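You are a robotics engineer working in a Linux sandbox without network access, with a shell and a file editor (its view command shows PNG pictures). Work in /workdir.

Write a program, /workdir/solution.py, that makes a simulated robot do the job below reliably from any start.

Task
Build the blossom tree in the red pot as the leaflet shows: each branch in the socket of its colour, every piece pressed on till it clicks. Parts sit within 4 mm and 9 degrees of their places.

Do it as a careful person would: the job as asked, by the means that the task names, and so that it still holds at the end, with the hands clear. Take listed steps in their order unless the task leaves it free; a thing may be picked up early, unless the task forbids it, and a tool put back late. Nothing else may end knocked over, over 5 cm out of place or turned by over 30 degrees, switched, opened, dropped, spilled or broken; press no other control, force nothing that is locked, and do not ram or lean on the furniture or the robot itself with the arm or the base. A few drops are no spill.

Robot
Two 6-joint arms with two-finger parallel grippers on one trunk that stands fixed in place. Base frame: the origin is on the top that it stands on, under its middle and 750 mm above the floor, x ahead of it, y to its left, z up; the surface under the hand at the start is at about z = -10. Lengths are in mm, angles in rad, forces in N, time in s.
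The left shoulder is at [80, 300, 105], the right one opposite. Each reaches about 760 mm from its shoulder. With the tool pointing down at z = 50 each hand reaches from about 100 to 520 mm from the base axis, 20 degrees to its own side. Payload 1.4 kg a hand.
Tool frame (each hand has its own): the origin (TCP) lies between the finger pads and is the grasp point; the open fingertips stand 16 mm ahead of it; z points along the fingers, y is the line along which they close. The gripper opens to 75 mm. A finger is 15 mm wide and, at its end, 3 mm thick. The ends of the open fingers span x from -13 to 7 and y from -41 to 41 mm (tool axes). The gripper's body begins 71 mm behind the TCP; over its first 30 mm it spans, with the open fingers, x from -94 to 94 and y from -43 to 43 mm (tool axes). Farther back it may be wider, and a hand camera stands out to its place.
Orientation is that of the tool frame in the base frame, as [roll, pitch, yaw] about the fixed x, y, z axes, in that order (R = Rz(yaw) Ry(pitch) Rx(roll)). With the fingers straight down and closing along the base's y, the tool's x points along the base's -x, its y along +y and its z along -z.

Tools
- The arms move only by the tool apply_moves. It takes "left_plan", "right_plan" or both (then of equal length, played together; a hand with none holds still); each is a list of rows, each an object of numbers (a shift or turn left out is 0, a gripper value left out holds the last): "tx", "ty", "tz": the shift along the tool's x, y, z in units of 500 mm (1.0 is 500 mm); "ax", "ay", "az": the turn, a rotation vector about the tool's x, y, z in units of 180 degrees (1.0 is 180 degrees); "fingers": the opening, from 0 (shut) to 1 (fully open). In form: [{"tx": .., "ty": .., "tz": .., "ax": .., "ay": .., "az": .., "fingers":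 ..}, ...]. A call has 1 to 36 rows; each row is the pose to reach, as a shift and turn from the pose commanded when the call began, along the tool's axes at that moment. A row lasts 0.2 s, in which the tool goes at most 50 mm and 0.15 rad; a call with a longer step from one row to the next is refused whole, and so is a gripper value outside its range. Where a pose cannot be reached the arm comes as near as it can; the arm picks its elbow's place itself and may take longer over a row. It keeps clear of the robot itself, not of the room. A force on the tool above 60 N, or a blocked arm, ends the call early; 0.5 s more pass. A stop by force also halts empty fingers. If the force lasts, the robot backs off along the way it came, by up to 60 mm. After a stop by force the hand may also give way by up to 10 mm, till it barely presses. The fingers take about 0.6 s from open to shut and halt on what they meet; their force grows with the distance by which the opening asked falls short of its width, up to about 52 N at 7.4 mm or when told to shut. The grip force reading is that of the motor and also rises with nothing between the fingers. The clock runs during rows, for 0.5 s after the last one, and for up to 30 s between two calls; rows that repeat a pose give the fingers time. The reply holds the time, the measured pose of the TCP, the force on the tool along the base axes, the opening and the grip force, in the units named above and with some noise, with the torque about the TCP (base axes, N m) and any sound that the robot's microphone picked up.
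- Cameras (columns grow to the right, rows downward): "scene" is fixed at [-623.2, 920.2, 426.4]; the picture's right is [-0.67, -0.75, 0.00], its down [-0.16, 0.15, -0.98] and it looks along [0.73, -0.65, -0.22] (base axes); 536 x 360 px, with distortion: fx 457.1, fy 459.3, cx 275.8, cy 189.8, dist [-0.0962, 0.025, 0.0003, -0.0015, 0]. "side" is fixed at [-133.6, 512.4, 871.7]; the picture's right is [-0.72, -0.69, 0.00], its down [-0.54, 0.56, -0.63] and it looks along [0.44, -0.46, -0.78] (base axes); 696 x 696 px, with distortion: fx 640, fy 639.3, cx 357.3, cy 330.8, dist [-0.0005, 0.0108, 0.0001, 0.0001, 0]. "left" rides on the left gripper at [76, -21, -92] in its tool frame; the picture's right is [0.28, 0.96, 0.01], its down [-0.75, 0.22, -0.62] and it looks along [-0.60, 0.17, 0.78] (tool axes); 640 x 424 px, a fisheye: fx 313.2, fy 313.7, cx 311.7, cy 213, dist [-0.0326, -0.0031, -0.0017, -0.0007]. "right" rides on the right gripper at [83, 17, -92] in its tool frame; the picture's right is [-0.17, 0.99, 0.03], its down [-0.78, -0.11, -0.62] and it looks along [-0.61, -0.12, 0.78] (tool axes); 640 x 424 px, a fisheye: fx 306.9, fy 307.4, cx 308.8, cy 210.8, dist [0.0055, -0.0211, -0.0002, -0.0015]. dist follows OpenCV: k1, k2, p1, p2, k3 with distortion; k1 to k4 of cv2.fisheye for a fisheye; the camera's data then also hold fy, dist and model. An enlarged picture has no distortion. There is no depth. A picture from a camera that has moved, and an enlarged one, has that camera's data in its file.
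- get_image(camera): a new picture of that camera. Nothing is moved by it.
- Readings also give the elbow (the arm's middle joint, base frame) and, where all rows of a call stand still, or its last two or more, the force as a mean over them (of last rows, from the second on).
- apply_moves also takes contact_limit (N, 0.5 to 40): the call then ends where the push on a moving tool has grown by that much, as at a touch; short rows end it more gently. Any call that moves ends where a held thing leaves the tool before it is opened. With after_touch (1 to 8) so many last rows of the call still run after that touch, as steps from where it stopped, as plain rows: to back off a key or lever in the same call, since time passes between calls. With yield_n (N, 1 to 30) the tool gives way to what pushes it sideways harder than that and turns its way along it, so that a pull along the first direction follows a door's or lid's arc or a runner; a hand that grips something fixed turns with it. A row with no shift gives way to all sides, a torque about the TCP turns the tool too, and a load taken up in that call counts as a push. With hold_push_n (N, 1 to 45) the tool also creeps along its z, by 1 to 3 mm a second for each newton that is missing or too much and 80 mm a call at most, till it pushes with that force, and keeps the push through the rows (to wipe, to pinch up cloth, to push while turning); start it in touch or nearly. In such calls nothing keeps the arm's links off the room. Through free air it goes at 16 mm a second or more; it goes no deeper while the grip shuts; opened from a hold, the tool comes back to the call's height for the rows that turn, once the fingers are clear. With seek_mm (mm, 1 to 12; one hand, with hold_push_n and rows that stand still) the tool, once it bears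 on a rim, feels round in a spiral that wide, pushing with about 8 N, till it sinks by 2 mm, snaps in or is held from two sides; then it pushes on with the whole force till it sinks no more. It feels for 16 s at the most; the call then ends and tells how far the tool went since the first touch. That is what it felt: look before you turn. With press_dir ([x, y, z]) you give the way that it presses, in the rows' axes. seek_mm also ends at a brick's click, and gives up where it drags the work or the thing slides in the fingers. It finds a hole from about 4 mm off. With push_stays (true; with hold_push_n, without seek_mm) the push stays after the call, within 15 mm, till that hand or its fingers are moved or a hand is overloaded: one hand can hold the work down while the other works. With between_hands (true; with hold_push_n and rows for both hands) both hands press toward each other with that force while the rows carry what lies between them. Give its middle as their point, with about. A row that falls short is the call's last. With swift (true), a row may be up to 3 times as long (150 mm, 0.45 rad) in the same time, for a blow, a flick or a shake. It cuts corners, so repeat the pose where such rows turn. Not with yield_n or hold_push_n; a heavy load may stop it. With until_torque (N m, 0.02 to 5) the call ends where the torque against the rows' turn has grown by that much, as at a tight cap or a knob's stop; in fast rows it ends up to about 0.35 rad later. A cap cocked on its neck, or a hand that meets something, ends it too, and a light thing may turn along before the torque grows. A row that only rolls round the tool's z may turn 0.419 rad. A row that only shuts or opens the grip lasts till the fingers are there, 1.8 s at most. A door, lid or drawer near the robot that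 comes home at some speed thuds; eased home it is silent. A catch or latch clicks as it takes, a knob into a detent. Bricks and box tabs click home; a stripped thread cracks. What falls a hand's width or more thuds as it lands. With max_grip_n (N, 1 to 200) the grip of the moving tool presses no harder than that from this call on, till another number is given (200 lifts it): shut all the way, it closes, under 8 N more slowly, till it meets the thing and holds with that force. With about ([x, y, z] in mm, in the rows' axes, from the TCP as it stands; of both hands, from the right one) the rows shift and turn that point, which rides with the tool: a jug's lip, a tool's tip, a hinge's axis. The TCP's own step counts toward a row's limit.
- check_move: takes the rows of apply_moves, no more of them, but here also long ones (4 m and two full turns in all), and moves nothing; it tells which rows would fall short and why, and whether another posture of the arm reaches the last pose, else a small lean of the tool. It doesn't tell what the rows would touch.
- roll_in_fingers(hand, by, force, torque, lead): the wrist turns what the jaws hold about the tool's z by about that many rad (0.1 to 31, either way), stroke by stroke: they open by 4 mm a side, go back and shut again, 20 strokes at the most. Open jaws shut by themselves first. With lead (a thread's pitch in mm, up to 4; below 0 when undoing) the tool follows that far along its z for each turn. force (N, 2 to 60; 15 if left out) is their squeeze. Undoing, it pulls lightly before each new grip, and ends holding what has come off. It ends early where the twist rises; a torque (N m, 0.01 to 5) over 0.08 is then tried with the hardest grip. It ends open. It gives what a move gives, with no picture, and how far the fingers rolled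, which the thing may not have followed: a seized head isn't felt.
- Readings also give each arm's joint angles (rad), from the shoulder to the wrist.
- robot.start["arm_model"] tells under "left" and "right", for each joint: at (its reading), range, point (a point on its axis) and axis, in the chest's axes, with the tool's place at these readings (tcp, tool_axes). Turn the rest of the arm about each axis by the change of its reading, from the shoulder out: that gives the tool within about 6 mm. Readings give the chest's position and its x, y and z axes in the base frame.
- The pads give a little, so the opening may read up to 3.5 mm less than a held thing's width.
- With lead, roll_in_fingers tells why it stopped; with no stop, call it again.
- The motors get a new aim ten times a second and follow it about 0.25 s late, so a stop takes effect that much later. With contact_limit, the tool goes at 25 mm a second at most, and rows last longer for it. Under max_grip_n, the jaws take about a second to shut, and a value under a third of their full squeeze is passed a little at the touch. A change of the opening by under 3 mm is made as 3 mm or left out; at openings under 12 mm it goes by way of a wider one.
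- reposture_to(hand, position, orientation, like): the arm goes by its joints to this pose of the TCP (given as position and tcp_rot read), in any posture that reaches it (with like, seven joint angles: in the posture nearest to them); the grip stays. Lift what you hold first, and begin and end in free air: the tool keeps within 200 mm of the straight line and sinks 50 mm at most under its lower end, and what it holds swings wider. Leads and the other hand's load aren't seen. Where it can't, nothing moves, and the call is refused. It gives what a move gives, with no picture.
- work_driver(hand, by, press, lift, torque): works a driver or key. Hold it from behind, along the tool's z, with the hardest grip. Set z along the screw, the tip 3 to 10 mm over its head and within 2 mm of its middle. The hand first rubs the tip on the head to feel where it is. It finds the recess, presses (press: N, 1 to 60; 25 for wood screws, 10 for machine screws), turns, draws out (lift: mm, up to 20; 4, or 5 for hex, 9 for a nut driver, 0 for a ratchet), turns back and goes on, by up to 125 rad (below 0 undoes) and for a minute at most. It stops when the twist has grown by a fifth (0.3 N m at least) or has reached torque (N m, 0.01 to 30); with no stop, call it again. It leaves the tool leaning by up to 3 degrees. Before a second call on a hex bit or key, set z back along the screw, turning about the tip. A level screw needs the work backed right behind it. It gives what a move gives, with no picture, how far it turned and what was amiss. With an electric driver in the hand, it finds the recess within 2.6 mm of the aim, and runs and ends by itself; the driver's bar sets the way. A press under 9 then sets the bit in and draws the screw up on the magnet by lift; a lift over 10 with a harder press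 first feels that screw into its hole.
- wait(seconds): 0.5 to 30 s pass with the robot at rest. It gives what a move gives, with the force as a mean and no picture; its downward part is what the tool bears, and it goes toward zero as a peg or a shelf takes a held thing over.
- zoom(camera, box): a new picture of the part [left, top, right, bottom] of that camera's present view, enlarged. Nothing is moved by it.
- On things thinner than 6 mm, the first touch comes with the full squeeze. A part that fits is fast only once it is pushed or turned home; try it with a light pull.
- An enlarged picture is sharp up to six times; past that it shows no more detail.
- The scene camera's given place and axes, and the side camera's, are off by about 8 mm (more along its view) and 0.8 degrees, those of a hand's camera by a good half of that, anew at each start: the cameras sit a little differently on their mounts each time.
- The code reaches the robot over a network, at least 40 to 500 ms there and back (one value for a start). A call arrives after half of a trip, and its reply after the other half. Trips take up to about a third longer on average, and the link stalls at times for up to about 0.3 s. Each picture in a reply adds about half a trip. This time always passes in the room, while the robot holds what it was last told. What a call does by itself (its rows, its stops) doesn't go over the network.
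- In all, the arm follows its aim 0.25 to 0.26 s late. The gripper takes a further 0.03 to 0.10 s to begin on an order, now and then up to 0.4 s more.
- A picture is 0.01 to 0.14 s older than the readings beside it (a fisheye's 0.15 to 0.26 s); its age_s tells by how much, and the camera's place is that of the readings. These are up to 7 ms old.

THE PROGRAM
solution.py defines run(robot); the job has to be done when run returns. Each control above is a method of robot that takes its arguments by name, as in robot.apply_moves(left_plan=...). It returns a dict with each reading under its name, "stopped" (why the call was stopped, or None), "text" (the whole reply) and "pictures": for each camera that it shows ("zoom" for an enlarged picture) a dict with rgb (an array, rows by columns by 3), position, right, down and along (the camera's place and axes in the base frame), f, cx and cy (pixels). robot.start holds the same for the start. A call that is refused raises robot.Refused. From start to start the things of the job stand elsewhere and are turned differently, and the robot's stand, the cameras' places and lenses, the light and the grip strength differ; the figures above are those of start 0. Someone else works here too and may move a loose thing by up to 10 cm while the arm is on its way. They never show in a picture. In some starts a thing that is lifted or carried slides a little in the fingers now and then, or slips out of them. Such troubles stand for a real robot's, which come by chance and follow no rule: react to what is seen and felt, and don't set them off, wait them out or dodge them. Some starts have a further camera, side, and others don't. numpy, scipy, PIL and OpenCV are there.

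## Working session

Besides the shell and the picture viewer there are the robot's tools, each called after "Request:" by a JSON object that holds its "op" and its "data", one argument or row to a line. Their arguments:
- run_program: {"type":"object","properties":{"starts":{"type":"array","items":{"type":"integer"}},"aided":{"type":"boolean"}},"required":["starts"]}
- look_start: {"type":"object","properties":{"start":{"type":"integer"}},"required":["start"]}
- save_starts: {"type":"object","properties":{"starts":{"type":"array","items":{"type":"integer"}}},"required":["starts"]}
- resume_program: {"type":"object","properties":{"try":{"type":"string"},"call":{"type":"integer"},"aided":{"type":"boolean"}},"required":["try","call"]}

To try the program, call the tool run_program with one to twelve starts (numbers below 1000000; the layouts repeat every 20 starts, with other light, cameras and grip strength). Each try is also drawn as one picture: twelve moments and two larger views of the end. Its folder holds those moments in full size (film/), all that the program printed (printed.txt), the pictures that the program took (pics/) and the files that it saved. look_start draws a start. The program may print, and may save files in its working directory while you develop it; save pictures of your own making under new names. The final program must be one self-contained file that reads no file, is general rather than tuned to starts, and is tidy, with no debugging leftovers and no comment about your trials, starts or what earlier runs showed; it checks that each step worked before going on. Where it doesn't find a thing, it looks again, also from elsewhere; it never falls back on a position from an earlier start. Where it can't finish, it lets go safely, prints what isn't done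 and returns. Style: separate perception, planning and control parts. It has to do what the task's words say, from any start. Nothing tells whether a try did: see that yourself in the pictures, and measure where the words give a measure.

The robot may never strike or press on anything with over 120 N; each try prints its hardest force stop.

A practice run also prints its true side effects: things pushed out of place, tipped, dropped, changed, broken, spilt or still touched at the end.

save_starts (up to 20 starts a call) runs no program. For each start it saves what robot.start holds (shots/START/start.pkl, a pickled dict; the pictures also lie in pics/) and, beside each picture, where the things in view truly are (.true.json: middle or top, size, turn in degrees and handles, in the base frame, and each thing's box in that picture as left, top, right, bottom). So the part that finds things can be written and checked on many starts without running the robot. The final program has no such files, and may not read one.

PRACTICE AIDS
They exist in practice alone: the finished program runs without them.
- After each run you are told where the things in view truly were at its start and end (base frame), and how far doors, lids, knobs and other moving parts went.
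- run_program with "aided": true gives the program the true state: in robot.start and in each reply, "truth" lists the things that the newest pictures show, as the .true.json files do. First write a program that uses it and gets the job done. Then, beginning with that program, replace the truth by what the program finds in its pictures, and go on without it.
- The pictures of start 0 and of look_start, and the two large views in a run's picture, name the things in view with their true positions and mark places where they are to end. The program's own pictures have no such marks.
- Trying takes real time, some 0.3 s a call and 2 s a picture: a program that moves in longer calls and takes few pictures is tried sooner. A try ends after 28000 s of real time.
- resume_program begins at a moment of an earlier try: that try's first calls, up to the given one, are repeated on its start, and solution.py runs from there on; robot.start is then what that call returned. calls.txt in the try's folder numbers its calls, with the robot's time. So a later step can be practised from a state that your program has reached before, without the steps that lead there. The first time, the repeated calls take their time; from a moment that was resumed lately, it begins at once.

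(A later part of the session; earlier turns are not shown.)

```bash
cd /workdir; cat src/70_fitting.py
```

```text
STEADYING_FORCE = 18.0


class Part:
    """A place on the tree, the thing that goes there, and how that is handled."""

    anchors = ()  # the parts on which the other hand may hold the tree down while this is pressed

    def __init__(self, name, thing, holder, seat):
        self.name, self.thing, self.holder, self.nominal_seat = name, thing, holder, seat
        self.belief, self.placed, self.clicked, self.bad_grips = holder.belief, False, False, []

    def seat(self):
        if self.holder is None:
            return self.nominal_seat
        return self.holder.pose() @ pose(self.nominal_seat[:3, :3],
                                         self.belief.scale * self.nominal_seat[:3, 3])

    def elsewhere(self, place):
        """The task of setting the thing down at a place in the room instead."""
        other = copy(self)
        other.holder, other.nominal_seat, other.held_forces = None, place, (1,)
        return other

    def best_turn(self, ratings):
        """Of the ratings of grips that differ only by a turn about the seat, the best."""
        return ratings.reshape(len(self.turns), -1).max(0)

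    def guesses(self, wide):
        """Poses to look for the thing in; it may have swivelled between the fingers."""
        if not (wide and isinstance(self.thing.holder, Arm)):
            return self.thing.local[None]
        return swivels(np.arange(-60, 61, 10) * DEG) @ self.thing.local

    def as_placed(self, grips):
        """For some grips the tool's poses against the seat, and what each is worth."""
        return grips, 1.0

    def take_as_seated(self):
        self.thing.holder, self.thing.local = self.holder, self.seat()
        if self.holder is not None:
            self.thing.local = inverse(self.holder.pose()) @ self.seat()

    def reshape(self):
        """Gives the thing the shape that it has in its present holder."""

    def summit(self):
        return self.thing.point(self.top)

    def slant(self):
        """How a push on the part has to lean towards the pot's foot so as not to tip the pot."""
        if self.holder is None:
            return 0 * Z
        pot, foot = self.holder.root().pose(), self.belief.scale * POT_FOOT
        point = carry(inverse(pot), self.seat()[:3, 3]) + POT_HEIGHT * Z
        slant = pot[:3, :3] @ (np.clip(point, -foot, foot) - point) / point[2] + Z
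        return slant / max(1, norm(slant) / 0.3)

    def offset(self):
        return inverse(self.seat()) @ self.thing.pose()

    def sits(self):
        return norm(self.offset()[:3, 3]) < 3.5 and lean_of(self.offset()) < 8 * DEG

    def tool_at(self, height):
        """Where the hand that holds the thing has to be for it to hover over its seat."""
        return self.seat() @ pose(at=height * Z) @ self.as_placed(inverse(self.thing.local))[0]

    def height(self):
        """How far the held thing is above its seat."""
        return carry(self.thing.holder.pose() @ inverse(self.tool_at(0)) - np.eye(4),
                     self.seat()[:3, 3])[2]


class TrunkPart(Part):
    depth, nose, turns = TRUNK_PEG, -TRUNK_PEG * Z, (0,)
    opening, width, squeeze, give = 31, 15.3, 200, 10
    held_forces, top, forces = (12, 19, 26, 33, 40, 48), TRUNK_FORK, (20, 28, 35, 42, 49, 56)

    def grips(self):
        return fingertips_at(self.belief.scale * np.array([-2, -3, 88]), (-90, 90), range(0, 41, 8))


class BranchPart(Part):
    depth, nose, turns = BRANCH_PEG, -BRANCH_PEG * Z, (0,)
    opening, width, squeeze, give = 17, 9.0, 200, 10
    held_forces, top, forces = (), BRANCH_CUBE_TOP * Z, (12, 20, 28, 35, 42, 49, 56)

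    HANDLES = {"tip": (0.57, 0.6, 0.63, 0.66, 0.7), "left": (0.35, 0.45, 0.55),
               "right": (0.35, 0.45, 0.55)}  # how far along each limb it may be gripped

    def __init__(self, colour, branch, trunk):
        super().__init__(f"{colour} branch", branch, trunk, SOCKETS[colour])
        self.colour = colour

    def grips(self):
        """Across the limb or a twig, where the shut fingers miss the rest of the branch."""
        scale, grips = self.belief.scale, []
        balls, shut = scale * self.thing.shape.balls, hand_balls(scale * self.width, -200 * Z)
        for name, shares in self.HANDLES.items():
            curve = limb_curve(branch_knots(self.colour, name))
            for share in shares:
                point, along = scale * curve(share)[:3], unit(curve(share, 1)[:3])
                heading = np.arctan2(along[1], along[0]) / DEG
                spins = pose(about(along, np.arange(-36, 37, 9) * DEG), point)
                tools = fingertips_at((0, 0, 0), (heading, heading + 180), range(-15, 41, 5))
                tools = (spins[:, None] @ tools @ pose(at=7 * Z)).reshape(-1, 4, 4)
                grips += [t for t in tools if ball_gaps(balls, moved_balls(t, shut)).min() > -0.8]
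        return np.array(grips)


class FlowerPart(Part):
    depth, nose, turns = PIN_HEIGHT, np.zeros(3), range(0, 360, 15)
    opening, width, squeeze, give = 42, 25.0, 7, 2.5
    held_forces, top, forces = range(4, 21, 2), 23 * Z, (8, 13, 17, 21, 25, 30, 36)

    TILTS = np.array([-30, -20, -9, 3, 15, 25, 35])  # of the fingers against the stem
    STEEP_TILTS = np.array([44, 56, 68, 85, 150])  # for toppled flowers

    def __init__(self, flower, flowers, anchors, holder, twig, pin):
        super().__init__(f"{flower.name} on the {holder.name} ({twig})", flower, holder, pose(at=pin))
        self.choices = [other for other in flowers if other.name == flower.name]
        self.anchors = anchors

    def guesses(self, wide):
        """A flower may also have toppled, and its turn about the stem may be unknown."""
        thing, poses, head = self.thing, super().guesses(wide), self.belief.scale * 15 * Z
        if wide and not isinstance(thing.holder, Arm):
            leans = [about(Z, way * DEG) @ about(Y, lean * DEG) for lean in FLOWER_RESTS
                     for way in range(0, 360, 24 if lean % 180 else 360)]
            poses = pose(np.array(leans), carry(thing.local, head)) @ pose(at=-head)
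        spins = np.arange(0, 72, 18 if wide else 72 if thing.turn_known else 12) * DEG
        return (poses[:, None] @ upright((0, 0, 0), spins)).reshape(-1, 4, 4)

    def reshape(self):
        thing, ratio = self.thing, 1.0
        if isinstance(thing.holder, Arm):
            ratio = min(1.0, thing.holder.opening / self.belief.scale / FLOWER_WIDTH)
        thing.shape = flower_shape(thing.name, thing.local[1, :3], ratio)

    def grips(self):
        head, steep = self.belief.scale * 16 * Z, self.STEEP_TILTS
        return fingertips_at(head, self.turns, np.r_[self.TILTS, steep, -steep]) @ pose(at=7 * Z)

    def as_placed(self, grips):
        """A flower that is held too much askew can only be set down, as upright as may be."""
        tilts = np.arctan2(-grips[..., 2, 0], -grips[..., 2, 2])
        excess = tilts - np.clip(tilts, self.TILTS[0] * DEG, self.TILTS[-1] * DEG)
        if self.holder:
            return grips, abs(excess) < 8 * DEG
        return grips @ swivels(excess), 1 / (1 + (excess / 0.15) ** 2)


class Chooser:
    """Plans with which hand, and how, a part is gripped, placed and pressed."""

    def __init__(self, crew):
        self.crew, self.belief = crew, crew.belief

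    def space(self, hand, opening):
        """The room that a hand has once the other one is out of its way."""
        return self.crew.space(hand, opening=opening, ignore=self.belief.arms, wary=True)

    def rate_picking(self, hand, part, grips=None):
        grips = part.grips() if grips is None else grips
        return rate_tools(self.space(hand, part.opening), part.thing.pose() @ grips, part.depth + 6)

    def rate_placing(self, hand, part, grips=None):
        grips, worth = part.as_placed(part.grips() if grips is None else grips)
        with self.belief.imagining():
            part.take_as_seated()
            space, tools = self.space(hand, part.opening), part.seat() @ grips
            load = part.seat()[:3, 3], max(part.held_forces, default=0)
            return rate_tools(space, tools, part.depth + 6, worth * rate_pressing(space, tools, *load))

    def best_grip(self, hand, part):
        """The rating of the best grip for both picking and placing, and that grip."""
        grips = part.grips()
        placing = np.tile(part.best_turn(self.rate_placing(hand, part, grips)), len(part.turns))
        ways = norm(hand.arm.joints_for(part.thing.pose() @ grips) - hand.arm.joints(), axis=1)
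        ratings = self.rate_picking(hand, part, grips) * placing
        for bad in part.bad_grips:
            ratings *= np.tanh(0.1 + norm(turn_vector(inverse(bad) @ grips), axis=1) / 0.4)
        best = np.argmax(ratings * (1 - 0.1 * np.tanh(np.nan_to_num(ways))))
        return ratings[best], grips[best]

    def turn_seat(self, hand, part):
        """Turns a round part's seat to suit the hand that holds its thing; gives the rating."""
        turned = upright((0, 0, 0), np.array(part.turns) * DEG)
        grips = turned @ inverse(part.thing.local)
        bends = norm(hand.arm.joints_for(part.seat() @ grips)[:, 4:], axis=1)
        ratings = self.rate_placing(hand, part, grips) * (1 - 0.1 * np.nan_to_num(bends))
        part.nominal_seat = part.nominal_seat @ turned[ratings.argmax()]
        return ratings.max()

    def presses(self, point, force):
        """For each hand its tool poses for pressing on a point; the best come first."""
        options = []
        for hand in self.crew.hands:
            tools, ratings = rate_presses(self.space(hand, 0), point, force)
            order = np.argsort(-ratings)[:min(12, np.count_nonzero(ratings))]
            near = norm(hand.arm.pose()[:3, 3] - point) < 90
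            options.append(((1 + near) * ratings.max(), hand, tools[order]))
        return [option[1:] for option in sorted(options, key=lambda option: -option[0])]

    def steadying(self, hand, tool, part):
        """The best place to hold the tree down while a hand presses: rating, part and tool pose."""
        helper, options = self.crew.other(hand), [(0.0, None, None)]
        with self.belief.imagining():
            hand.arm.read(hand.arm.reading_for(hand.arm.joints_for(raised(tool, 10))), 0)
            space = self.crew.space(helper, opening=0, wary=True)
            for anchor in part.anchors:
                tools, ratings = rate_presses(space, anchor.summit(), STEADYING_FORCE)
                apart = norm(carry(tools, -150 * Z[None])[:, 0] - carry(tool, -150 * Z), axis=1)
                ratings *= np.tanh(apart / 300)
                options.append((ratings.max(), anchor, tools[ratings.argmax()]))
        return max(options, key=first)

    def ease(self, parts):
        """How much room there is for the hardest step with some parts; from 1 up it is ample."""
        hands, least = self.crew.hands, np.inf
        with self.belief.imagining():
            for part in parts:
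                if isinstance(part, FlowerPart):
                    rating = 3 * max(self.rate_placing(hand, part).max() for hand in hands)
                    part.take_as_seated()
                else:
                    rating = 18 * max(self.best_grip(hand, part)[0] for hand in hands)
                    part.take_as_seated()
                    load = part.summit(), part.forces[-1]
                    rating = min(rating, 10 * max(rate_presses(self.space(hand, 0), *load)[1].max()
                                                  for hand in hands))
                least = min(least, rating)
        return least


class Fitter:
    """Picks up parts, puts them on their seats and presses them home."""

    def __init__(self, crew, chooser):
        self.crew, self.belief, self.chooser = crew, crew.belief, chooser

    def see(self, hand, part, shift, spin):
        """Looks at a part's thing, which may have moved a little; tells whether it is there."""
        belief, thing = self.belief, part.thing
        part.reshape()
        thing.loosen(shift, spin, thing.holder.pose() if isinstance(thing.holder, Arm) else None)
        picture, before = hand.picture(thing.centre(), 1.25 * thing.shape.size + 20), belief.snapshot()
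        share = locate(belief, picture, thing, part.guesses(wide=False), 8.0)
        if share < 0.75:
            narrow = belief.snapshot()
            belief.restore(before)
            thing.loosen(5.0, 10 * DEG, pose(at=thing.centre()))
            wide = locate(belief, picture, thing, part.guesses(wide=True), 14.0)
            if wide > max(share + 0.05, 0.62):
                share = wide
            else:
                belief.restore(narrow)
        thing.turn_known = share > 0.5
        return thing.turn_known

    def approach(self, hand, part):
        """Brings the open fingers near a thing, looking at it on the way; gives the grip."""
        crew, thing, hoped = self.crew, part.thing, 0.0
        crew.park(crew.other(hand))
        for share in (1.0, 0.45, 0.45, 0.45):
            rating, grip = self.chooser.best_grip(hand, part)
            if rating <= 0.3 * hoped:
                raise Trouble(f"there is too little room to grip the {thing.name}")
            hoped, tool = rating, thing.pose() @ grip
            _, way = way_out(crew.space(hand, opening=part.opening), tool, 2.0)
            if share == 1 or rows_needed(hand.arm.pose(), pose(at=way) @ tool) > 0.7:
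                crew.reach(hand, pose(at=way) @ tool, opening=part.opening)
            if share < 1:
                hand.line(pose(at=share * way) @ tool)
            if not self.see(hand, part, [0.5, 0.5, 0.2], 0.5 * DEG):
                break
            change = inverse(tool) @ thing.pose() @ grip
            if share < 1 and norm(change[:3, 3]) < 4 and norm(turn_vector(change)) < 4 * DEG:
                return grip
        raise Trouble(f"the {thing.name} is not where it was")

    def pick(self, hand, part):
        thing, arm = part.thing, hand.arm
        grip = self.approach(hand, part)
        thing.taken_from, thing.turn_known = thing.pose(), False
        hand.line(thing.pose() @ grip)
        hand.settle(thing.pose() @ grip, FINGERTIP, 1.2)
        hand.grip(0, part.squeeze)
        if not hand.holds() or abs(arm.opening - self.belief.scale * part.width) > 6:
            raise Trouble(f"the fingers missed the {thing.name}")
        thing.turn_known = True
        thing.hand_to(arm)
        hand.line(raised(arm.pose(), part.depth + 8))
        self.see(hand, part, 1.0, 3 * DEG)
        if not hand.holds():
            raise Trouble(f"the {thing.name} is not in the hand")

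    def watch(self, hands, part):
        """Measures a thing against its seat, allowing for either to have been shifted."""
        belief, thing = self.belief, part.thing
        pot = part.holder and part.holder.root()
        tree = [t for t in belief.things if t.root() is pot and t is not thing]
        part.reshape()
        view = (part.seat()[:3, 3] + thing.centre()) / 2, thing.shape.size + 50
        pictures = [hand.picture(*view) for hand in (hands if tree else hands[:1])]
        before, results = belief.snapshot(), []
        for shift, slide in ((0.3, 0.0), (6.0, 0.0), (6.0, 4.0)):
            belief.restore(before)
            thing.loosen(slide, 2 * slide * DEG, hands[0].arm.pose())
            if tree:
                pot.loosen([shift, shift, 0], [0, 0, 0.7 * shift * DEG])
            shares = [observe(belief, picture, [thing] + tree) for picture in pictures]
            own, *others = (max(seen.get(t, 0) for seen in shares) for t in [thing] + tree)
            worst = min(own, np.mean(sorted(others)[-2:] or [1]))
            total = sum(sum(seen.values()) for seen in shares)
            results.append((total - 0.1 * len(results), worst, belief.snapshot()))
            if worst > 0.7:
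                break
        _, worst, state = max(results, key=first)
        belief.restore(state)
        if worst < FITS and tree:
            raise Trouble(f"the {thing.name} or its seat is not where it should be")

    def bring(self, hand, part):
        """Carries a thing to above its seat and brings the other hand's camera to watch it."""
        crew, helper = self.crew, self.crew.other(hand)
        if self.chooser.turn_seat(hand, part) <= 0 and part.holder:
            raise BadGrip(f"the {part.thing.name} cannot be placed as it is held")
        crew.park(helper)
        crew.reach(hand, part.tool_at(part.depth + 9), 10.0)
        if part.holder:
            target = part.seat()[:3, 3] + part.depth * Z
            own = unit(target - hand.arm.camera()[:3, 3])

            def cost(joints, directions):
                return abs(directions @ own) + 0.15 * norm(joints - helper.arm.joints(), axis=1)

            for farthest, spare, aside in ((260, 25, 0.4), (300, 30, 1.0), (360, 70, 1.0)):
                if crew.face(helper, target, (140, farthest), cost=cost, spare=spare, aside=aside):
                    break

    def insert(self, hand, part):
        """Feels a hovering thing onto its seat, and presses it on if its grip allows that."""
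        thing, depth = part.thing, self.belief.scale * part.depth
        hands, hand.heard = [hand, self.crew.other(hand)], ""
        thing.loosen([2.5, 0.4, 2.5], np.array([2, 4, 2]) * DEG, hand.arm.pose())
        self.watch(hands, part)
        for radius, wobble in ((1.5, 3 * DEG), (2.0, 4 * DEG), (2.5, 5 * DEG)):
            hand.line(part.tool_at(depth + 4))
            thing.loosen(0.3, 0.7 * DEG, hand.arm.pose())
            self.watch(hands, part)
            hand.settle(part.tool_at(depth + 3), carry(thing.local, self.belief.scale * part.nose), 1.0)
            seat = part.seat()[:3, 3]
            hand.feel_down(part.tool_at(depth + 1.5), part.tool_at(depth - 6), radius, seat)
            if part.height() > depth - 3.2:
                continue
            hand.line(part.tool_at(0.5), 3.0, free=False)
            if part.height() > 4:
                hand.feel_down(part.tool_at(part.height()), part.tool_at(0), 0.5, seat, wobble)
            if part.height() < 4:
                part.clicked = hand.press(seat, part.held_forces, part.give, part.slant())
                return
        raise BadGrip(f"the {part.name} does not go on")

    def release(self, hand, part):
        part.thing.hand_to(part.holder)
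        part.take_as_seated()
        part.reshape()
        part.placed = True
        hand.grip(part.opening)
        self.crew.back_off(hand)
        self.check_seated([hand, self.crew.other(hand)], part)

    def check_seated(self, hands, part):
        part.thing.loosen(1.0, 2 * DEG)
        part.thing.root().loosen([1.5, 1.5, 0], [0, 0, DEG])
        self.watch(hands, part)
        if part.holder and not part.sits():
            raise Trouble(f"the {part.name} does not sit right")

    def is_seated(self, part):
        """Looks closely, from several sides if need be, whether a thing is on its seat."""
        crew, thing = self.crew, part.thing
        for hand in crew.hands:
            crew.park(crew.other(hand))
            if crew.face(hand, thing.centre(), (140, 260), aside=0.8) and self.see(hand, part, 2, 5 * DEG):
                self.watch([hand], part)
                return part.sits()
        return False

    def choose_press(self, point, force):
        """Clears the way for the hand that is to press on a point; gives it and its tool pose."""
        for hand, tools in self.chooser.presses(point, force):
            for tool, joints in zip(tools, hand.arm.joints_for(tools)):
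                self.crew.park(self.crew.other(hand))
                if hand.can_aim_at(joints + strain(hand.arm, joints, point, -force * Z)):
                    return hand, tool
        raise Trouble("there is no room to press")

    @contextmanager
    def touching(self, hand, part, planned_tool):
        """Keeps the shut fingers of a hand on top of a part meanwhile."""
        crew, planned = self.crew, part.summit()

        def tool(height):
            return pose(at=part.summit() - planned + height * Z) @ planned_tool

        _, way = way_out(crew.space(hand, opening=0), tool(8))
        crew.reach(hand, pose(at=way) @ tool(8), 10.0, opening=0)
        hand.heard = ""
        hand.line(tool(8))
        self.watch([hand], part)
        hand.settle(tool(3), FINGERTIP)
        hand.line(tool(-0.5), 2.0, free=False)
        yield
        hand.line(tool(8), free=False)
        crew.back_off(hand)

    def push_home(self, part):
        """Presses a thing on with the hand that is best placed; the other may steady the tree."""
        planned = part.summit()
        hand, tool = self.choose_press(planned, part.forces[-1])
        helper, (_, anchor, helper_tool) = self.crew.other(hand), self.chooser.steadying(hand, tool, part)
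        with ExitStack() as stack:
            if anchor:
                stack.enter_context(self.touching(helper, anchor, helper_tool))
                stack.enter_context(helper.bearing_on(anchor.summit(), STEADYING_FORCE))
            with self.touching(hand, part, pose(at=part.summit() - planned) @ tool):
                part.clicked = hand.press(part.summit(), part.forces, *(
                    (10,) if anchor else (part.give, part.slant())))
        self.check_seated([hand], part)
        if not part.clicked:
            raise Trouble(f"the {part.name} did not click")
```

```bash
cd /workdir; cat src/60_job.py src/80_run.py
```

```text
# ======================================================================================
# The job
# ======================================================================================

ROBOT_FIXTURES = [box((-200, -65, -50), (65, 65, 700)), box((15, -410, -50), (105, 410, 25))]
UNSEEN_GROUND = [box((130, -700, -50), (700, 900, 75)), box((310, -30, 0), (700, 270, 160)),
                 box((420, -400, 0), (800, 900, 270))]
# Where a hand goes to overlook the table: its bearing from the shoulder and its heading, degrees.
LOOKOUTS = {"left": ((-45, -45), (-15, -15), (25, 25), (5, 105)),
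            "right": ((55, 55), (25, 25), (-10, -10), (-40, 65), (50, -55))}
PARKED = {"left": (25, 25), "right": (-10, -10)}
KIT_AREA, FLOWER_AREA = ((110, 500), (-120, 620)), ((100, 540), (-540, 120))
POT_YAWS = np.arange(-60, 61, 6) * DEG


def furniture(trunk, branches):
    """Boxes around the stand, the racks, the leaflet, the wall and the neighbouring work place."""
    leaning = pose(about(Y, 14 * DEG), (62, 0, -TRUNK_IN_STAND))
    leaflet = box((0, -580, -40), (300, 120, 300))
    around_stand = [box((-27, -38, -40), (27, 38, 0)), (leaning @ leaflet[0], leaflet[1]),
                    box((260, -900, -40), (600, 1200, 900)), box((-300, 375, -40), (300, 1200, 25)),
                    box((100, 430, -40), (300, 1200, 270))]
    parts = [(trunk, part) for part in around_stand]
    parts += [(branch, box((-19, -50, -40), (28, 50, 5))) for branch in branches]
    return [(upright(thing.pose()[:3, 3], yaw_of(thing.pose())) @ middle, half)
            for thing, (middle, half) in parts]


class Crew:
    """Both hands with what they know: moves that avoid the room, and looking at things."""

    def __init__(self, robot):
        self.belief, self.rng = Belief(), np.random.default_rng(0)
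        self.belief.fixtures = ROBOT_FIXTURES + UNSEEN_GROUND
        self.hands = [Hand(robot, self.belief, side) for side in SHOULDERS]
        self.left, self.right = self.hands

    def space(self, hand, **options):
        return Space(self.belief, hand.arm, **options)

    def go(self, hand, goals, gap=14.0, opening=None, tries=3):
        """Moves to the first of some postures that a free path leads to.

        The fingers take a new opening on the way, or at the end if they start close to something.
        """
        space, start = self.space(hand, opening=opening), hand.arm.joints()
        if opening is not None and space.clearance(start)[0] < abs(opening - hand.arm.opening) / 3:
            arrived = self.go(hand, goals, gap, None, tries)
            if arrived:
                hand.grip(opening)
            return arrived
        for goal, _ in zip(goals, range(tries)):
            for wanted, rounds in ((max(gap, 30), 40), (max(gap, 20), 60), (gap, 250)):
                path = plan_path(space, start, goal, wanted, self.rng, rounds)
                if path:
                    hand.follow(path, opening)
                    return True
        return False

    def face(self, hand, target, distance, gap=14.0, opening=None, **options):
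        """Brings a hand's camera to where it sees a target."""
        space = self.space(hand, opening=opening)
        return self.go(hand, viewpoints(space, target, distance, gap, self.rng, **options), gap,
                       opening)

    def lookout(self, hand, bearing, heading):
        """A high posture near the shoulder from which a hand overlooks the table."""
        tool = pose(tool_turn(0, 0.16) @ about(Z, (bearing - heading) * DEG), (235, 0, 80))
        return hand.arm.offset + joints_for(upright((0, 0, 0), bearing * DEG) @ tool)

    def other(self, hand):
        return self.left if hand is self.right else self.right

    def park(self, hand):
        """Takes a hand out of the other one's way; that one may have to make room first."""
        for mover in (hand, self.other(hand), hand):
            goal = self.lookout(mover, *PARKED[mover.side])
            if (norm(goal - mover.arm.joints()) < 0.1 or self.go(mover, [goal])) and mover is hand:
                return
        raise Trouble(f"the {hand.side} hand has no free way back")

    def reach(self, hand, tool, gap=12.0, opening=None):
        if not self.go(hand, [hand.arm.joints_for(tool)], gap, opening):
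            raise Trouble(f"the {hand.side} hand has no free way")

    def let_go(self, hand):
        """Lowers what a hand holds till it all but touches something, and opens the fingers."""
        for thing in [thing for thing in self.belief.things if thing.holder is hand.arm]:
            tools = raised(hand.arm.pose(), -np.arange(0, 400, 2))
            hand.line(tools[np.argmax(self.space(hand).clearance(hand.arm.joints_for(tools)) < 1)])
            hand.grip(hand.arm.opening + 15)
            thing.hand_to(None)

    def back_off(self, hand):
        """Draws a hand straight back if it is close to something."""
        space, tool = self.space(hand), hand.arm.pose()
        if space.clearance(hand.arm.joints())[0] < 12:
            hand.line(pose(at=way_out(space, tool)[1]) @ tool, 8.0)


class Survey:
    """Finds the parts and calibrates the arms on them."""

    def __init__(self, crew):
        self.crew, self.belief, self.seen_from = crew, crew.belief, {}

    def learn_camera(self, hand):
        """Draws the hand back, then finds the camera's colour cast and its place on the hand."""
        arm = hand.arm
        for lookout in ((0, 0),) + LOOKOUTS[hand.side]:
            hand.follow([arm.joints(), self.crew.lookout(hand, *lookout)], opening=30)
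            arm.gains = np.ones(3)
            arm.gains = grey_gains(hand.wide_picture().rgb)
            pictures = []
            for opening in (30, FULL_OPENING):
                hand.play([hand.aim], opening)
                pictures.append(hand.picture(carry(arm.pose(), 5 * Z), opening + 45))
            if fit_mount(self.belief, pictures):
                return
        raise Trouble(f"the {hand.side} camera does not show the fingers")

    def overlook(self, hand, lookouts):
        pictures = []
        for bearing, heading in lookouts:
            self.crew.go(hand, [self.crew.lookout(hand, bearing, heading)])
            pictures.append(hand.wide_picture())
        return pictures

    def fresh_view(self, hand, target, size, distance, gap, stride=1.0):
        """A picture of a target from a posture unlike those that the hand has looked from."""
        earlier = self.seen_from.setdefault(hand.side, [hand.arm.joints()])
        self.crew.face(hand, target, distance, gap, spare=0.75 * distance[0],
                       cost=lambda joints, _: (abs(cdist(joints, earlier).min(1) - stride)
                                               + 0.2 * norm(joints - earlier[-1], axis=1)))
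        earlier.append(hand.arm.joints())
        return hand.picture(target, size)

    def find(self, hand, thing, colour, height, yaws, pictures, doubt=3.0, **search):
        """Finds a thing that stands upright; looks again from other places till it is found."""
        belief = self.belief
        for aside in (0, -15, 15, -30):
            if aside:
                pictures = self.overlook(hand, np.add(LOOKOUTS[hand.side], aside))
            before, results = belief.snapshot(), []
            for _, frame in sweep(belief, pictures, thing.shape, height, KIT_AREA, yaws, **search):
                for picture in pictures:
                    thing.stand(frame, height, doubt)
                    share = observe(belief, picture, [thing]).get(thing, 0)
                    if share and colour_share(belief, picture, thing, colour) > 0.5:
                        results.append((share * picture.share_shown(thing), belief.snapshot()))
                    belief.restore(before)
            share, state = max(results, key=first, default=(0, None))
            if share > 0.55:
                belief.restore(state)
                hand.sync()
                return thing
        raise Trouble(f"the {thing.name} was not found")

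    def calibrate(self, hand, things, gap):
        """Learns an arm's errors from several views of some things."""
        belief, pictures = self.belief, []
        unknown = belief.cov.copy()
        for stride in (0.0, 0.5, 0.9, 1.3, 1.3, 1.3):
            target = np.mean([thing.centre() for thing in things], 0)
            pictures.append(self.fresh_view(hand, target, 270, (190, 280), gap, stride))
            observe(belief, pictures[-1], things)
        # The first updates were linearised far from the truth, so the pictures are taken in anew.
        belief.cov = unknown
        for picture in pictures:
            observe(belief, picture, things)
        self.crew.go(hand, [self.crew.lookout(hand, *LOOKOUTS[hand.side][0])], gap)

    def find_wood(self):
        """Finds the pot, the trunk and the branches, and from them the furniture around."""
        crew, belief, left = self.crew, self.belief, self.crew.left
        for hand in crew.hands:
            self.learn_camera(hand)
        pot = self.find(left, belief.add("pot", pot_shape()), "dark", POT_HEIGHT, POT_YAWS,
                        self.overlook(left, LOOKOUTS["left"][:1]), 20.0,
                        sizes=np.linspace(0.85, 1.15, 7), cell=3.0)
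        self.calibrate(left, [pot], 30.0)
        pictures = self.overlook(left, LOOKOUTS["left"])
        trunk = self.find(left, belief.add("trunk", trunk_shape()), "bark", TRUNK_IN_STAND,
                          np.arange(0, 360, 6) * DEG, pictures)
        branches = {colour: self.find(left, belief.add(f"{colour} branch", branch_shape(colour)),
                                      colour, BRANCH_IN_RACK, np.arange(0, 360, 3) * DEG, pictures)
                    for colour in SOCKETS}
        for branch in branches.values():
            branch.loosen(0, DEG)
        for thing in [*branches.values(), trunk]:
            belief.fixtures = ROBOT_FIXTURES + furniture(trunk, branches.values())
            picture = self.fresh_view(left, thing.centre(), 1.3 * thing.shape.size, (150, 240), 30.0)
            observe(belief, picture, belief.things)
        belief.fixtures = ROBOT_FIXTURES + furniture(trunk, branches.values())
        crew.go(left, [crew.lookout(left, 0, 0)])
        belief.fixtures.append(box((100, -600, -50), (600, 0, 40)))
        self.calibrate(crew.right, [pot, trunk], 35.0)
        belief.fixtures.pop()
        return pot, trunk, branches

    def find_tree(self, pot, hand):
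        """Looks whether the pot, with all that is on it, is still in its place; else searches it."""
        belief = self.belief
        tree = [thing for thing in belief.things if thing.root() is pot]
        self.crew.park(self.crew.other(hand))
        pot.loosen([8, 8, 0], [0, 0, 6 * DEG])
        for stride in (0.0, 0.5):
            picture = self.fresh_view(hand, pot.point(40 * Z), 270, (190, 300), 25.0, stride)
            shares = observe(belief, picture, tree)
            if sum(shares.values()) > 0.55 * len(tree):
                return
        self.find(hand, pot, "bark" if tree[1:] else "dark", POT_HEIGHT, POT_YAWS,
                  self.overlook(hand, LOOKOUTS[hand.side][:2]), cell=3.0)

    def find_flowers(self, flowers):
        """Looks for loose flowers afresh; those that are not found stay out of the belief."""
        belief, hand, missing = self.belief, self.crew.right, list(flowers)
        self.crew.park(self.crew.left)
        for aside in (0, 12, -12):
            pictures = self.overlook(hand, np.add(LOOKOUTS[hand.side], aside))
            belief.things = [thing for thing in belief.things if thing not in missing]
            height = belief.scale * (BOARD_HEIGHT + FLOWER_HEAD)
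            spots = [spot for picture in pictures
                     for spot in spot_flowers(belief, picture, FLOWER_AREA, height)]
            for score, kind, place in sorted(spots, key=lambda spot: -spot[0]):
                flower = next((flower for flower in missing if flower.name == kind), None)
                if flower and score > 0.34 and self.crew.space(hand).gaps(balls_at([place], 10)) > 0:
                    flower.stand(upright(place), BOARD_HEIGHT)
                    belief.things.append(flower)
                    missing.remove(flower)
            if not missing:
                break
# The leaflet's order, and what goes on each twig.
BRANCH_ORDER = ("blue", "red", "green", "white")
FLOWER_ORDER = ("red", "blue", "white", "green")
TWIG_FLOWERS = {"right": "sprig", "left": "blossom", "tip": "blossom"}
FLOWER_CORNERS = {"left": SHOULDERS["left"], "right": SHOULDERS["right"] + [70, -70, 0]}
ATTEMPTS = 4


class Builder:
    """Works through the leaflet, and sorts things out when a step goes wrong."""

    def __init__(self, robot):
        self.crew = Crew(robot)
        self.belief, self.survey, self.chooser = self.crew.belief, Survey(self.crew), Chooser(self.crew)
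        self.fitter = Fitter(self.crew, self.chooser)
        self.pot, self.flowers, self.todo, self.board = None, [], [], []

    def take_stock(self):
        self.pot, trunk, branches = self.survey.find_wood()
        pins = [(kind, branches[colour], twig, branch_pin(colour, twig))
                for colour in FLOWER_ORDER for twig, kind in TWIG_FLOWERS.items()]
        pins += [("blossom", trunk, twig, CROWN_PINS[twig]) for twig in ("right", "left")]
        self.flowers = [Thing(self.belief, kind, flower_shape(kind)) for kind, *_ in pins]
        self.todo = [TrunkPart("trunk", trunk, self.pot, np.eye(4))]
        self.todo += [BranchPart(colour, branches[colour], trunk) for colour in BRANCH_ORDER]
        self.todo += [FlowerPart(flower, self.flowers, self.todo[1:] * (pin[1] is not trunk), *pin[1:])
                      for flower, pin in zip(self.flowers, pins)]
        self.survey.find_flowers(self.flowers)
        self.board = [flower.centre() for flower in self.loose_flowers()]

    def loose_flowers(self, part=None):
        return [flower for flower in (part.choices if part else self.flowers)
                if flower.holder is None and flower in self.belief.things]

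    def holding(self, part):
        return next((hand for hand in self.crew.hands if part.thing.holder is hand.arm), None)

    def turn_tree(self, hand):
        """Turns the pot a little by the trunk, if the work would else be too cramped."""
        pot, options = self.pot, []
        space = self.crew.space(hand, ignore=[pot, *self.belief.arms])
        for angle in np.array([0, -12, -22, 12, 22]) * DEG:
            spins = pot.pose() @ upright((0, 0, 0), np.linspace(0, angle, 13)) @ inverse(pot.pose())
            if space.clearance(hand.arm.joints_for(spins @ hand.arm.pose())).min() > 3:
                with self.belief.imagining():
                    pot.local = spins[-1] @ pot.local
                    self.todo[0].take_as_seated()
                    options.append((self.chooser.ease(self.todo[1:]) - abs(angle), angle, spins))
                if options[-1][0] + abs(angle) >= 1:
                    break
        _, angle, spins = max(options, key=first, default=(0, 0, None))
        if angle:
            self.crew.park(self.crew.other(hand))
            pot.hand_to(hand.arm)
            try:
                hand.creep(spins @ hand.arm.pose(), free=False)
                hand.line(hand.arm.pose(), free=False)
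            finally:
                pot.stand(upright(pot.pose()[:3, 3], yaw_of(pot.pose())), POT_HEIGHT, 1.5, 2 * DEG)

    def best_flower(self, hand, part):
        """The rating of a hand's grip on a loose flower that suits a part, and that flower.

        The left hand reaches few of them, so the right one begins with those at its own foot.
        """
        trial, best = copy(part), (0.0, None)
        corner = FLOWER_CORNERS[hand.side]
        for trial.thing in sorted(self.loose_flowers(part), key=lambda f: norm(f.centre() - corner)):
            rating = self.chooser.best_grip(hand, trial)[0]
            best = max(best, (rating, trial.thing), key=first)
            if rating > 0.35:
                break
        return best

    def free_place(self, part):
        """A bare place on the table where a flower can be set down and taken again for a part."""
        chooser, hands, carrier, trial = self.chooser, self.crew.hands, self.holding(part), copy(part)

        def by_tilt(rate, task):
            return np.array([task.best_turn(rate(hand, task)) for hand in hands])

        placing, picking, best = by_tilt(chooser.rate_placing, part) + 1e-3, 1e-3, (0.0, None)
        for trial.thing in self.loose_flowers(part):
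            picking = np.maximum(picking, by_tilt(chooser.rate_picking, trial))
        places = np.array([[x, y, self.belief.table] for x in range(120, 460, 40)
                           for y in range(-200, 300, 40)])
        room = np.minimum(chooser.space(hands[0], 0).gaps(balls_at(places + 40 * Z, 0)),
                          cdist(places, self.board + [part.seat()[:3, 3]]).min(1) - 60)
        for place in sorted(places[room > 35], key=lambda place: norm(place - 250 * X)):
            stop = part.elsewhere(upright(place))
            there = by_tilt(chooser.rate_placing, stop)
            arriving, leaving = (np.max(there * need) / np.max(need) for need in (picking, placing))
            rating = min(leaving, chooser.turn_seat(carrier, stop) if carrier else arriving)
            best = max(best, (rating, upright(place)), key=first)
            if rating > 0.45:
                break
        if best[1] is None:
            raise Trouble(f"there is no place to set the {part.thing.name} down")
        return best[1]

    def move_neighbour(self, part):
        """Takes away the flower that hems in those for a part the most."""
        loose = self.loose_flowers()
        pairs = [(norm(other.centre() - flower.centre()), other) for flower in loose for other in loose
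                 if flower in part.choices and other not in part.choices]
        distance, neighbour = min(pairs, key=first, default=(np.inf, None))
        if distance < 60:
            stop = part.elsewhere(self.free_place(part))
            stop.choices = [neighbour]
            self.mount(stop)

    def choose_flower(self, part):
        """Settles which flower a part gets; gives the hand for it.

        A flower that this hand cannot take well is first stood on a free place of the table.
        """
        part.thing = next(flower for flower in part.choices if flower.holder is None)
        hands, enough = self.crew.hands, 0.0
        if part.holder:
            left, right = (self.chooser.rate_placing(hand, part).max() for hand in hands)
            hands, enough = [hands[int(right > min(left, 0.45))]], 0.2 * max(left, right)

        def best(hands):
            return max(((*self.best_flower(hand, part), hand) for hand in hands), key=first)

        rating, flower, hand = best(hands)
        if rating <= enough and self.loose_flowers(part):
            if part.holder:
                self.mount(part.elsewhere(self.free_place(part)))
            elif len(part.choices) > 1:
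                self.move_neighbour(part)
            _, flower, hand = best(self.crew.hands)
        if flower is None:
            part.thing.turn_known = False
            raise Trouble(f"no {part.thing.name} can be gripped")
        part.thing = flower
        return hand

    def fetch(self, part):
        """Gets a part's thing into a hand that can place it."""
        if isinstance(part, FlowerPart):
            hand = self.choose_flower(part)
        else:
            left, right = (self.chooser.best_grip(hand, part)[0] for hand in self.crew.hands)
            hand = self.crew.hands[int(right > 2 * left)]
        self.fitter.pick(hand, part)
        return hand

    def advance(self, part):
        """Does what is left to do for a part."""
        if not part.placed:
            hand = self.holding(part) or self.fetch(part)
            if not part.clicked:
                self.fitter.bring(hand, part)
                self.fitter.insert(hand, part)
                if part.clicked and part.holder is self.pot:
                    self.turn_tree(hand)
            self.fitter.release(hand, part)
        if part.holder and not part.clicked:
            self.fitter.push_home(part)

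    def put_back(self, part):
        thing = part.thing
        self.advance(part.elsewhere(self.free_place(part) if thing in self.flowers else thing.taken_from))

    def free_hands(self, part):
        """Gets both hands into free air; gives the one that still holds a part's thing."""
        carrier = self.holding(part)
        if carrier and carrier.holds():
            carrier.line(raised(carrier.arm.pose(), part.depth + 5))
        elif carrier:
            part.thing.hand_to(None)
            part.reshape()
            self.belief.things.remove(part.thing)
            carrier, part.thing.turn_known = None, False
        for hand in self.crew.hands:
            if hand is not carrier and 3 < hand.arm.opening < part.opening - 3:
                hand.grip(part.opening)
            self.crew.back_off(hand)
        return carrier

    def recover(self, part, trouble):
        """Finds out afresh how things stand after a step went wrong."""
        if part.clicked and not part.placed:
            return
        crew, thing, carrier = self.crew, part.thing, self.free_hands(part)
        if carrier and (isinstance(trouble, BadGrip) or not self.fitter.see(carrier, part, 2, 5 * DEG)):
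            part.bad_grips.append(inverse(thing.local))
            self.put_back(part)
        if part.holder and (carrier or part.placed):
            self.survey.find_tree(self.pot, crew.other(carrier))
        if part.holder and part.placed and not part.clicked and not self.fitter.is_seated(part):
            part.placed = False
            thing.hand_to(None)
        if thing.holder is None and not thing.turn_known:
            if thing in self.flowers:
                self.survey.find_flowers([f for f in self.flowers if not (f.holder or f.turn_known)])
            elif thing not in self.belief.things:
                raise Trouble(f"the {thing.name} was dropped")

    def mount(self, part):
        trouble = None
        for _ in range(ATTEMPTS):
            try:
                if trouble:
                    self.recover(part, trouble)
                return self.advance(part)
            except Trouble as error:
                print(f"{part.name}: {error}")
                trouble = error
        raise Trouble(f"the {part.name} could not be fitted")

    def build(self):
        while self.todo:
            self.mount(self.todo[0])
            self.todo.pop(0)

    def leave(self):
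        """Puts down what is still held and takes both hands clear."""
        for part in self.todo[:1]:
            with suppress(Trouble):
                if self.free_hands(part):
                    self.put_back(part)
        for step in (self.crew.let_go, self.crew.back_off, self.crew.park):
            for hand in self.crew.hands:
                with suppress(Trouble):
                    step(hand)


def run(robot):
    builder = Builder(robot)
    try:
        builder.take_stock()
        builder.build()
    except Trouble as trouble:
        print(f"Stopped: {trouble}.")
        print("Not done:", ", ".join(part.name for part in builder.todo) or "the whole tree")
    builder.leave()
```

```bash
cd /workdir; cat src/40_planning.py
```

```text
# ======================================================================================
# Planning: free space, paths, viewpoints and grasps
# ======================================================================================

FAR = 40.0  # clearances beyond this are not told apart
AMPLE = 7.5  # a clearance that is as good as any for close work
JOINT_MARGIN = 0.05
CLUTTER = 14.0  # how high over the table all but fingers and parts keep, for the flowers' board


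def moved_balls(frames, balls):
    centres = carry(frames, balls[:, :3])
    return np.concatenate([centres, np.broadcast_to(balls[:, 3:], centres.shape[:-1] + (1,))], -1)


def ball_gaps(balls, others):
    return (cdist(balls[:, :3], others[:, :3]) - others[:, 3]).min(1) - balls[:, 3]


class Space:
    """What one arm, with what it holds, has to keep clear of at this moment.

    A wary space counts gaps the less, the farther from the fingertips they are, as a grip that is
    slightly askew shifts those parts the most.
    """

    def __init__(self, belief, arm, opening=None, ignore=(), wary=False):
        self.arm, self.table, self.boxes, self.clumps = arm, belief.table, list(belief.fixtures), []
        self.hand = hand_balls(arm.opening if opening is None else opening, arm.mount[:3, 3])
        for thing in belief.things:
            if thing in ignore:
                continue
            balls, frame = belief.scale * thing.shape.balls, thing.pose()
            self.boxes += [(frame @ pose(at=belief.scale * middle[:3, 3]), belief.scale * half)
                           for middle, half in thing.shape.boxes]
            if thing.holder is arm:
                self.hand = np.vstack([self.hand, moved_balls(thing.local, balls)])
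            elif len(balls):
                self.clumps.append(moved_balls(frame, balls))
        self.opaque, self.wary = list(self.clumps), wary
        for other in belief.arms:
            if other is not arm and other not in ignore:
                frames = [other.base @ frame for frame in links(other.joints())[:5]] + [other.pose()]
                parts = LINK_BALLS + [hand_balls(other.opening, other.mount[:3, 3])]
                self.opaque += [moved_balls(frame, balls) for frame, balls in zip(frames, parts)]
                self.clumps += [balls + [0, 0, 0, 20] for balls in self.opaque[-len(parts):]]
        middles = [clump[:, :3].mean(0) for clump in self.clumps]
        self.bounds = [(m, (norm(c[:, :3] - m, axis=1) + c[:, 3]).max())
                       for m, c in zip(middles, self.clumps)]

    def gaps(self, balls):
        """The clearance of each ball."""
        centres, radii = balls[:, :3], balls[:, 3]
        gaps = np.minimum(centres[:, 2] - self.table - radii - CLUTTER * (radii > 10), FAR)
        for middle, half in self.boxes:
            beyond = abs(carry(inverse(middle), centres)) - half
            gaps = np.minimum(gaps, norm(np.maximum(beyond, 0), axis=1) - radii)
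        for clump, (middle, radius) in zip(self.clumps, self.bounds):
            near = cdist(centres, [middle])[:, 0] - radii - radius < gaps
            if near.any():
                gaps[near] = np.minimum(gaps[near], ball_gaps(balls[near], clump))
        return gaps

    def body(self, joints):
        """The balls of each link and of the hand, in each posture."""
        frames = [self.arm.base @ frame for frame in links(np.nan_to_num(joints))]
        frames[5] = frames[5] @ TOOL_AT_ZERO
        return [moved_balls(frame, balls) for frame, balls in zip(frames, LINK_BALLS + [self.hand])]

    def allowed(self, joints):
        """Whether each posture keeps to the joints' limits and clear of the arm itself."""
        foot, upper, *_, hand = self.body(joints)
        own = [ball_gaps(b, h).min() for h, b in zip(hand, np.concatenate([foot, upper], 1))]
        return ((self.arm.room(joints) > JOINT_MARGIN / 2) & unfolded(joints - self.arm.offset)
                & (np.array(own) > 8))

    def clearance(self, joints):
        """The least clearance of the arm in each posture."""
        joints = np.atleast_2d(joints)
        moving = np.concatenate(self.body(joints)[1:], 1)
        gaps = self.gaps(moving.reshape(-1, 4)).reshape(moving.shape[:2])
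        if self.wary:
            gaps[:, -len(self.hand):] /= np.maximum(1, norm(self.hand[:, :3], axis=1) / 45)
        return np.where(self.allowed(joints), gaps.min(1), -FAR)

    def in_sight(self, eye, target, spare):
        """Whether nothing stands between an eye and the surroundings of a target."""
        near = target + spare * unit(eye - target)
        ray = ball_row([*near, 4], [*eye, 1], 30)
        return all(ball_gaps(ray, clump).min() > 0 for clump in self.opaque)


def plan_path(space, start, goal, gap, rng, rounds):
    """Joint postures from start to goal that keep a gap, or as much of it as the ends allow."""
    arm, ends = space.arm, np.array([start, goal])
    end_gaps = space.clearance(ends) - 0.7

    def free_part(a, b):
        way = np.linspace(a, b, int(norm(b - a) / 0.02) + 2)
        for begin in range(0, len(way), 16):
            part = way[begin:begin + 16]
            need = np.minimum(gap, (end_gaps + 2.5 * gap * cdist(part, ends)).min(1))
            blocked = space.clearance(part) < need
            if blocked.any():
                return way[max(0, begin + blocked.argmax() - 3)], False
        return b, True

    def grow(tree, towards):
        branch = min(tree, key=lambda path: norm(path[-1] - towards))
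        reached, whole = free_part(branch[-1], towards)
        tree.append(branch + [reached])
        return whole

    trees, joined = ([[start]], [[goal]]), False
    if free_part(start, goal)[1]:
        return [start, goal]
    for tree, above in zip(trees, arm.joints_for(raised(arm.base @ tool_pose(ends), 2 * gap))):
        if arm.room(above) > 0:
            grow(tree, above)
    for attempt in range(rounds):
        one, other = trees[attempt % 2], trees[1 - attempt % 2]
        joined = grow(other, one[-1][-1])
        if joined:
            break
        sampled = start + rng.uniform(-0.1, 1.1) * (goal - start) + rng.normal(0, 0.25, 6)
        grow(other, sampled - rng.uniform(0, 0.5) * np.array([0, 0.5, 1, 0, 0, 0]))
    if not joined:
        return None
    rest, path = trees[0][-1][1:] + trees[1][-1][::-1], [start]
    while rest:
        skip = next((i for i in range(len(rest) - 1, 0, -1) if free_part(path[-1], rest[i])[1]), 0)
        path, rest = path + [rest[skip]], rest[skip + 1:]
    return path


def viewpoints(space, target, distance, gap, rng, cost=None, spare=25.0, aside=0.3, count=6000):
    """Postures from which the arm's camera sees a target past its fingers, the best first.

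    cost(joints, directions) rates postures; by default the nearest one is the best.
    """
    arm = space.arm
    outward = target - arm.base[:3, 3]
    turns = tool_turn(np.arctan2(outward[1], outward[0]) + rng.uniform(-1.9, 1.9, count),
                      rng.uniform(-0.3, 1.0, count), rng.normal(0, 0.25, count))
    rays = unit(rng.uniform([-aside, -0.42, 1], [aside, -0.2, 1], (count, 3)))
    in_tool = carry(arm.mount, rays * rng.uniform(*distance, (count, 1)))
    tools = pose(turns, target - (turns @ in_tool[..., None])[..., 0])
    joints = arm.joints_for(tools)
    usable = (arm.room(joints) > 2 * JOINT_MARGIN) & (abs(joints[:, 4]) < 1.1)
    joints, eyes = joints[usable], (tools[usable] @ arm.mount)[:, :3, 3]
    costs = cost(joints, unit(target - eyes)) if cost else norm(joints - arm.joints(), axis=1)
    for i in np.argsort(costs):
        if space.clearance(joints[i])[0] >= gap and space.in_sight(eyes[i], target, spare):
            yield joints[i]


def fingertips_at(point, headings, tilts, rolls=(0,)):
    """Tool poses with the fingers' ends at a point, for all combinations of angles in degrees."""
    angles = np.meshgrid(headings, tilts, rolls, indexing="ij")
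    return pose(tool_turn(*(a.ravel() * DEG for a in angles)), point) @ pose(at=-FINGERTIP)


def fingertips_on(point):
    """Tool poses in which the lowest corner of the shut fingers rests on a point."""
    tools = fingertips_at((0, 0, 0), range(0, 360, 10), range(-5, 41, 5), range(-24, 25, 6))
    corners = carry(tools, FINGERTIP + block([(3.8, 0.9, -1.8)]))
    lowest = corners[np.arange(len(tools)), corners[..., 2].argmin(1)]
    return pose(at=point - lowest + 1.8 * Z) @ tools


def way_out(space, tool, enough=AMPLE):
    """The straight way back from a tool pose that keeps most clear: its clearance and the way."""
    back, best = -tool[:3, 2], (-np.inf, None)
    for way in 40 * unit(np.array([Z + back, Z, back, back + tool[:3, 0]])):
        along = space.clearance(space.arm.joints_for(pose(at=np.outer([0.25, 0.5, 1], way)) @ tool))
        best = max(best, (min(along.min(), 0.7 * along[-1]), way), key=first)
        if best[0] >= enough and along[-1] > 11:
            break
    return best


def strain(arm, joints, point, force):
    """How far past the joints their aims have to lie for a force at a point."""
    frames, torques = [arm.base @ frame for frame in links(joints)], []
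    for frame, axis, pivot in zip(frames, JOINT_AXES, JOINT_POINTS):
        lever = point - frame[..., :3, :3] @ pivot - frame[..., :3, 3]
        torques.append((np.cross(lever, force) * (frame[..., :3, :3] @ axis)).sum(-1))
    return np.stack(torques, -1) / JOINT_STIFFNESS


def rate_pressing(space, tools, point, force):
    """Rates from 0 to 1 how well the arm can press down on a point from each of some tool poses."""
    joints = space.arm.joints_for(tools)
    past = strain(space.arm, joints, point, -force * Z)
    possible = space.arm.room(joints + past) > 0.002 * force
    possible[possible] = space.allowed((joints + past)[possible])
    return np.where(possible, np.exp(-(norm(past, axis=1) / 0.55) ** 2), 0)


def rate_tools(space, tools, rise, weights=1.0):
    """Rates tool poses to work at, from 0 (unusable) to their weights."""
    arm = space.arm
    joints = arm.joints_for(tools)
    room = np.minimum(arm.room(joints), arm.room(arm.joints_for(raised(tools, rise))))
    bent = np.clip((joints[:, 2] - JOINT_LOW[2] - 0.3) / 0.3, 0, 1)
    usable = (room > JOINT_MARGIN) & (abs(joints[:, 4]) < 1.1)
    ratings = np.where(usable, weights * np.tanh(room / 0.17) * bent, 0)
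    chosen = np.flatnonzero(ratings)
    for i, gap in zip(chosen, np.minimum(space.clearance(joints[chosen]), AMPLE)):
        if gap > 1:
            gap = min(gap, way_out(space, tools[i], gap)[0])
        ratings[i] *= max(gap - 1, 0) / (AMPLE - 1)
    return ratings


def rate_presses(space, point, force):
    """Tool poses for pressing on a point with the shut fingers, and their ratings."""
    tools = fingertips_on(point)
    return tools, rate_tools(space, raised(tools, 8), 10, rate_pressing(space, tools, point, force))
```

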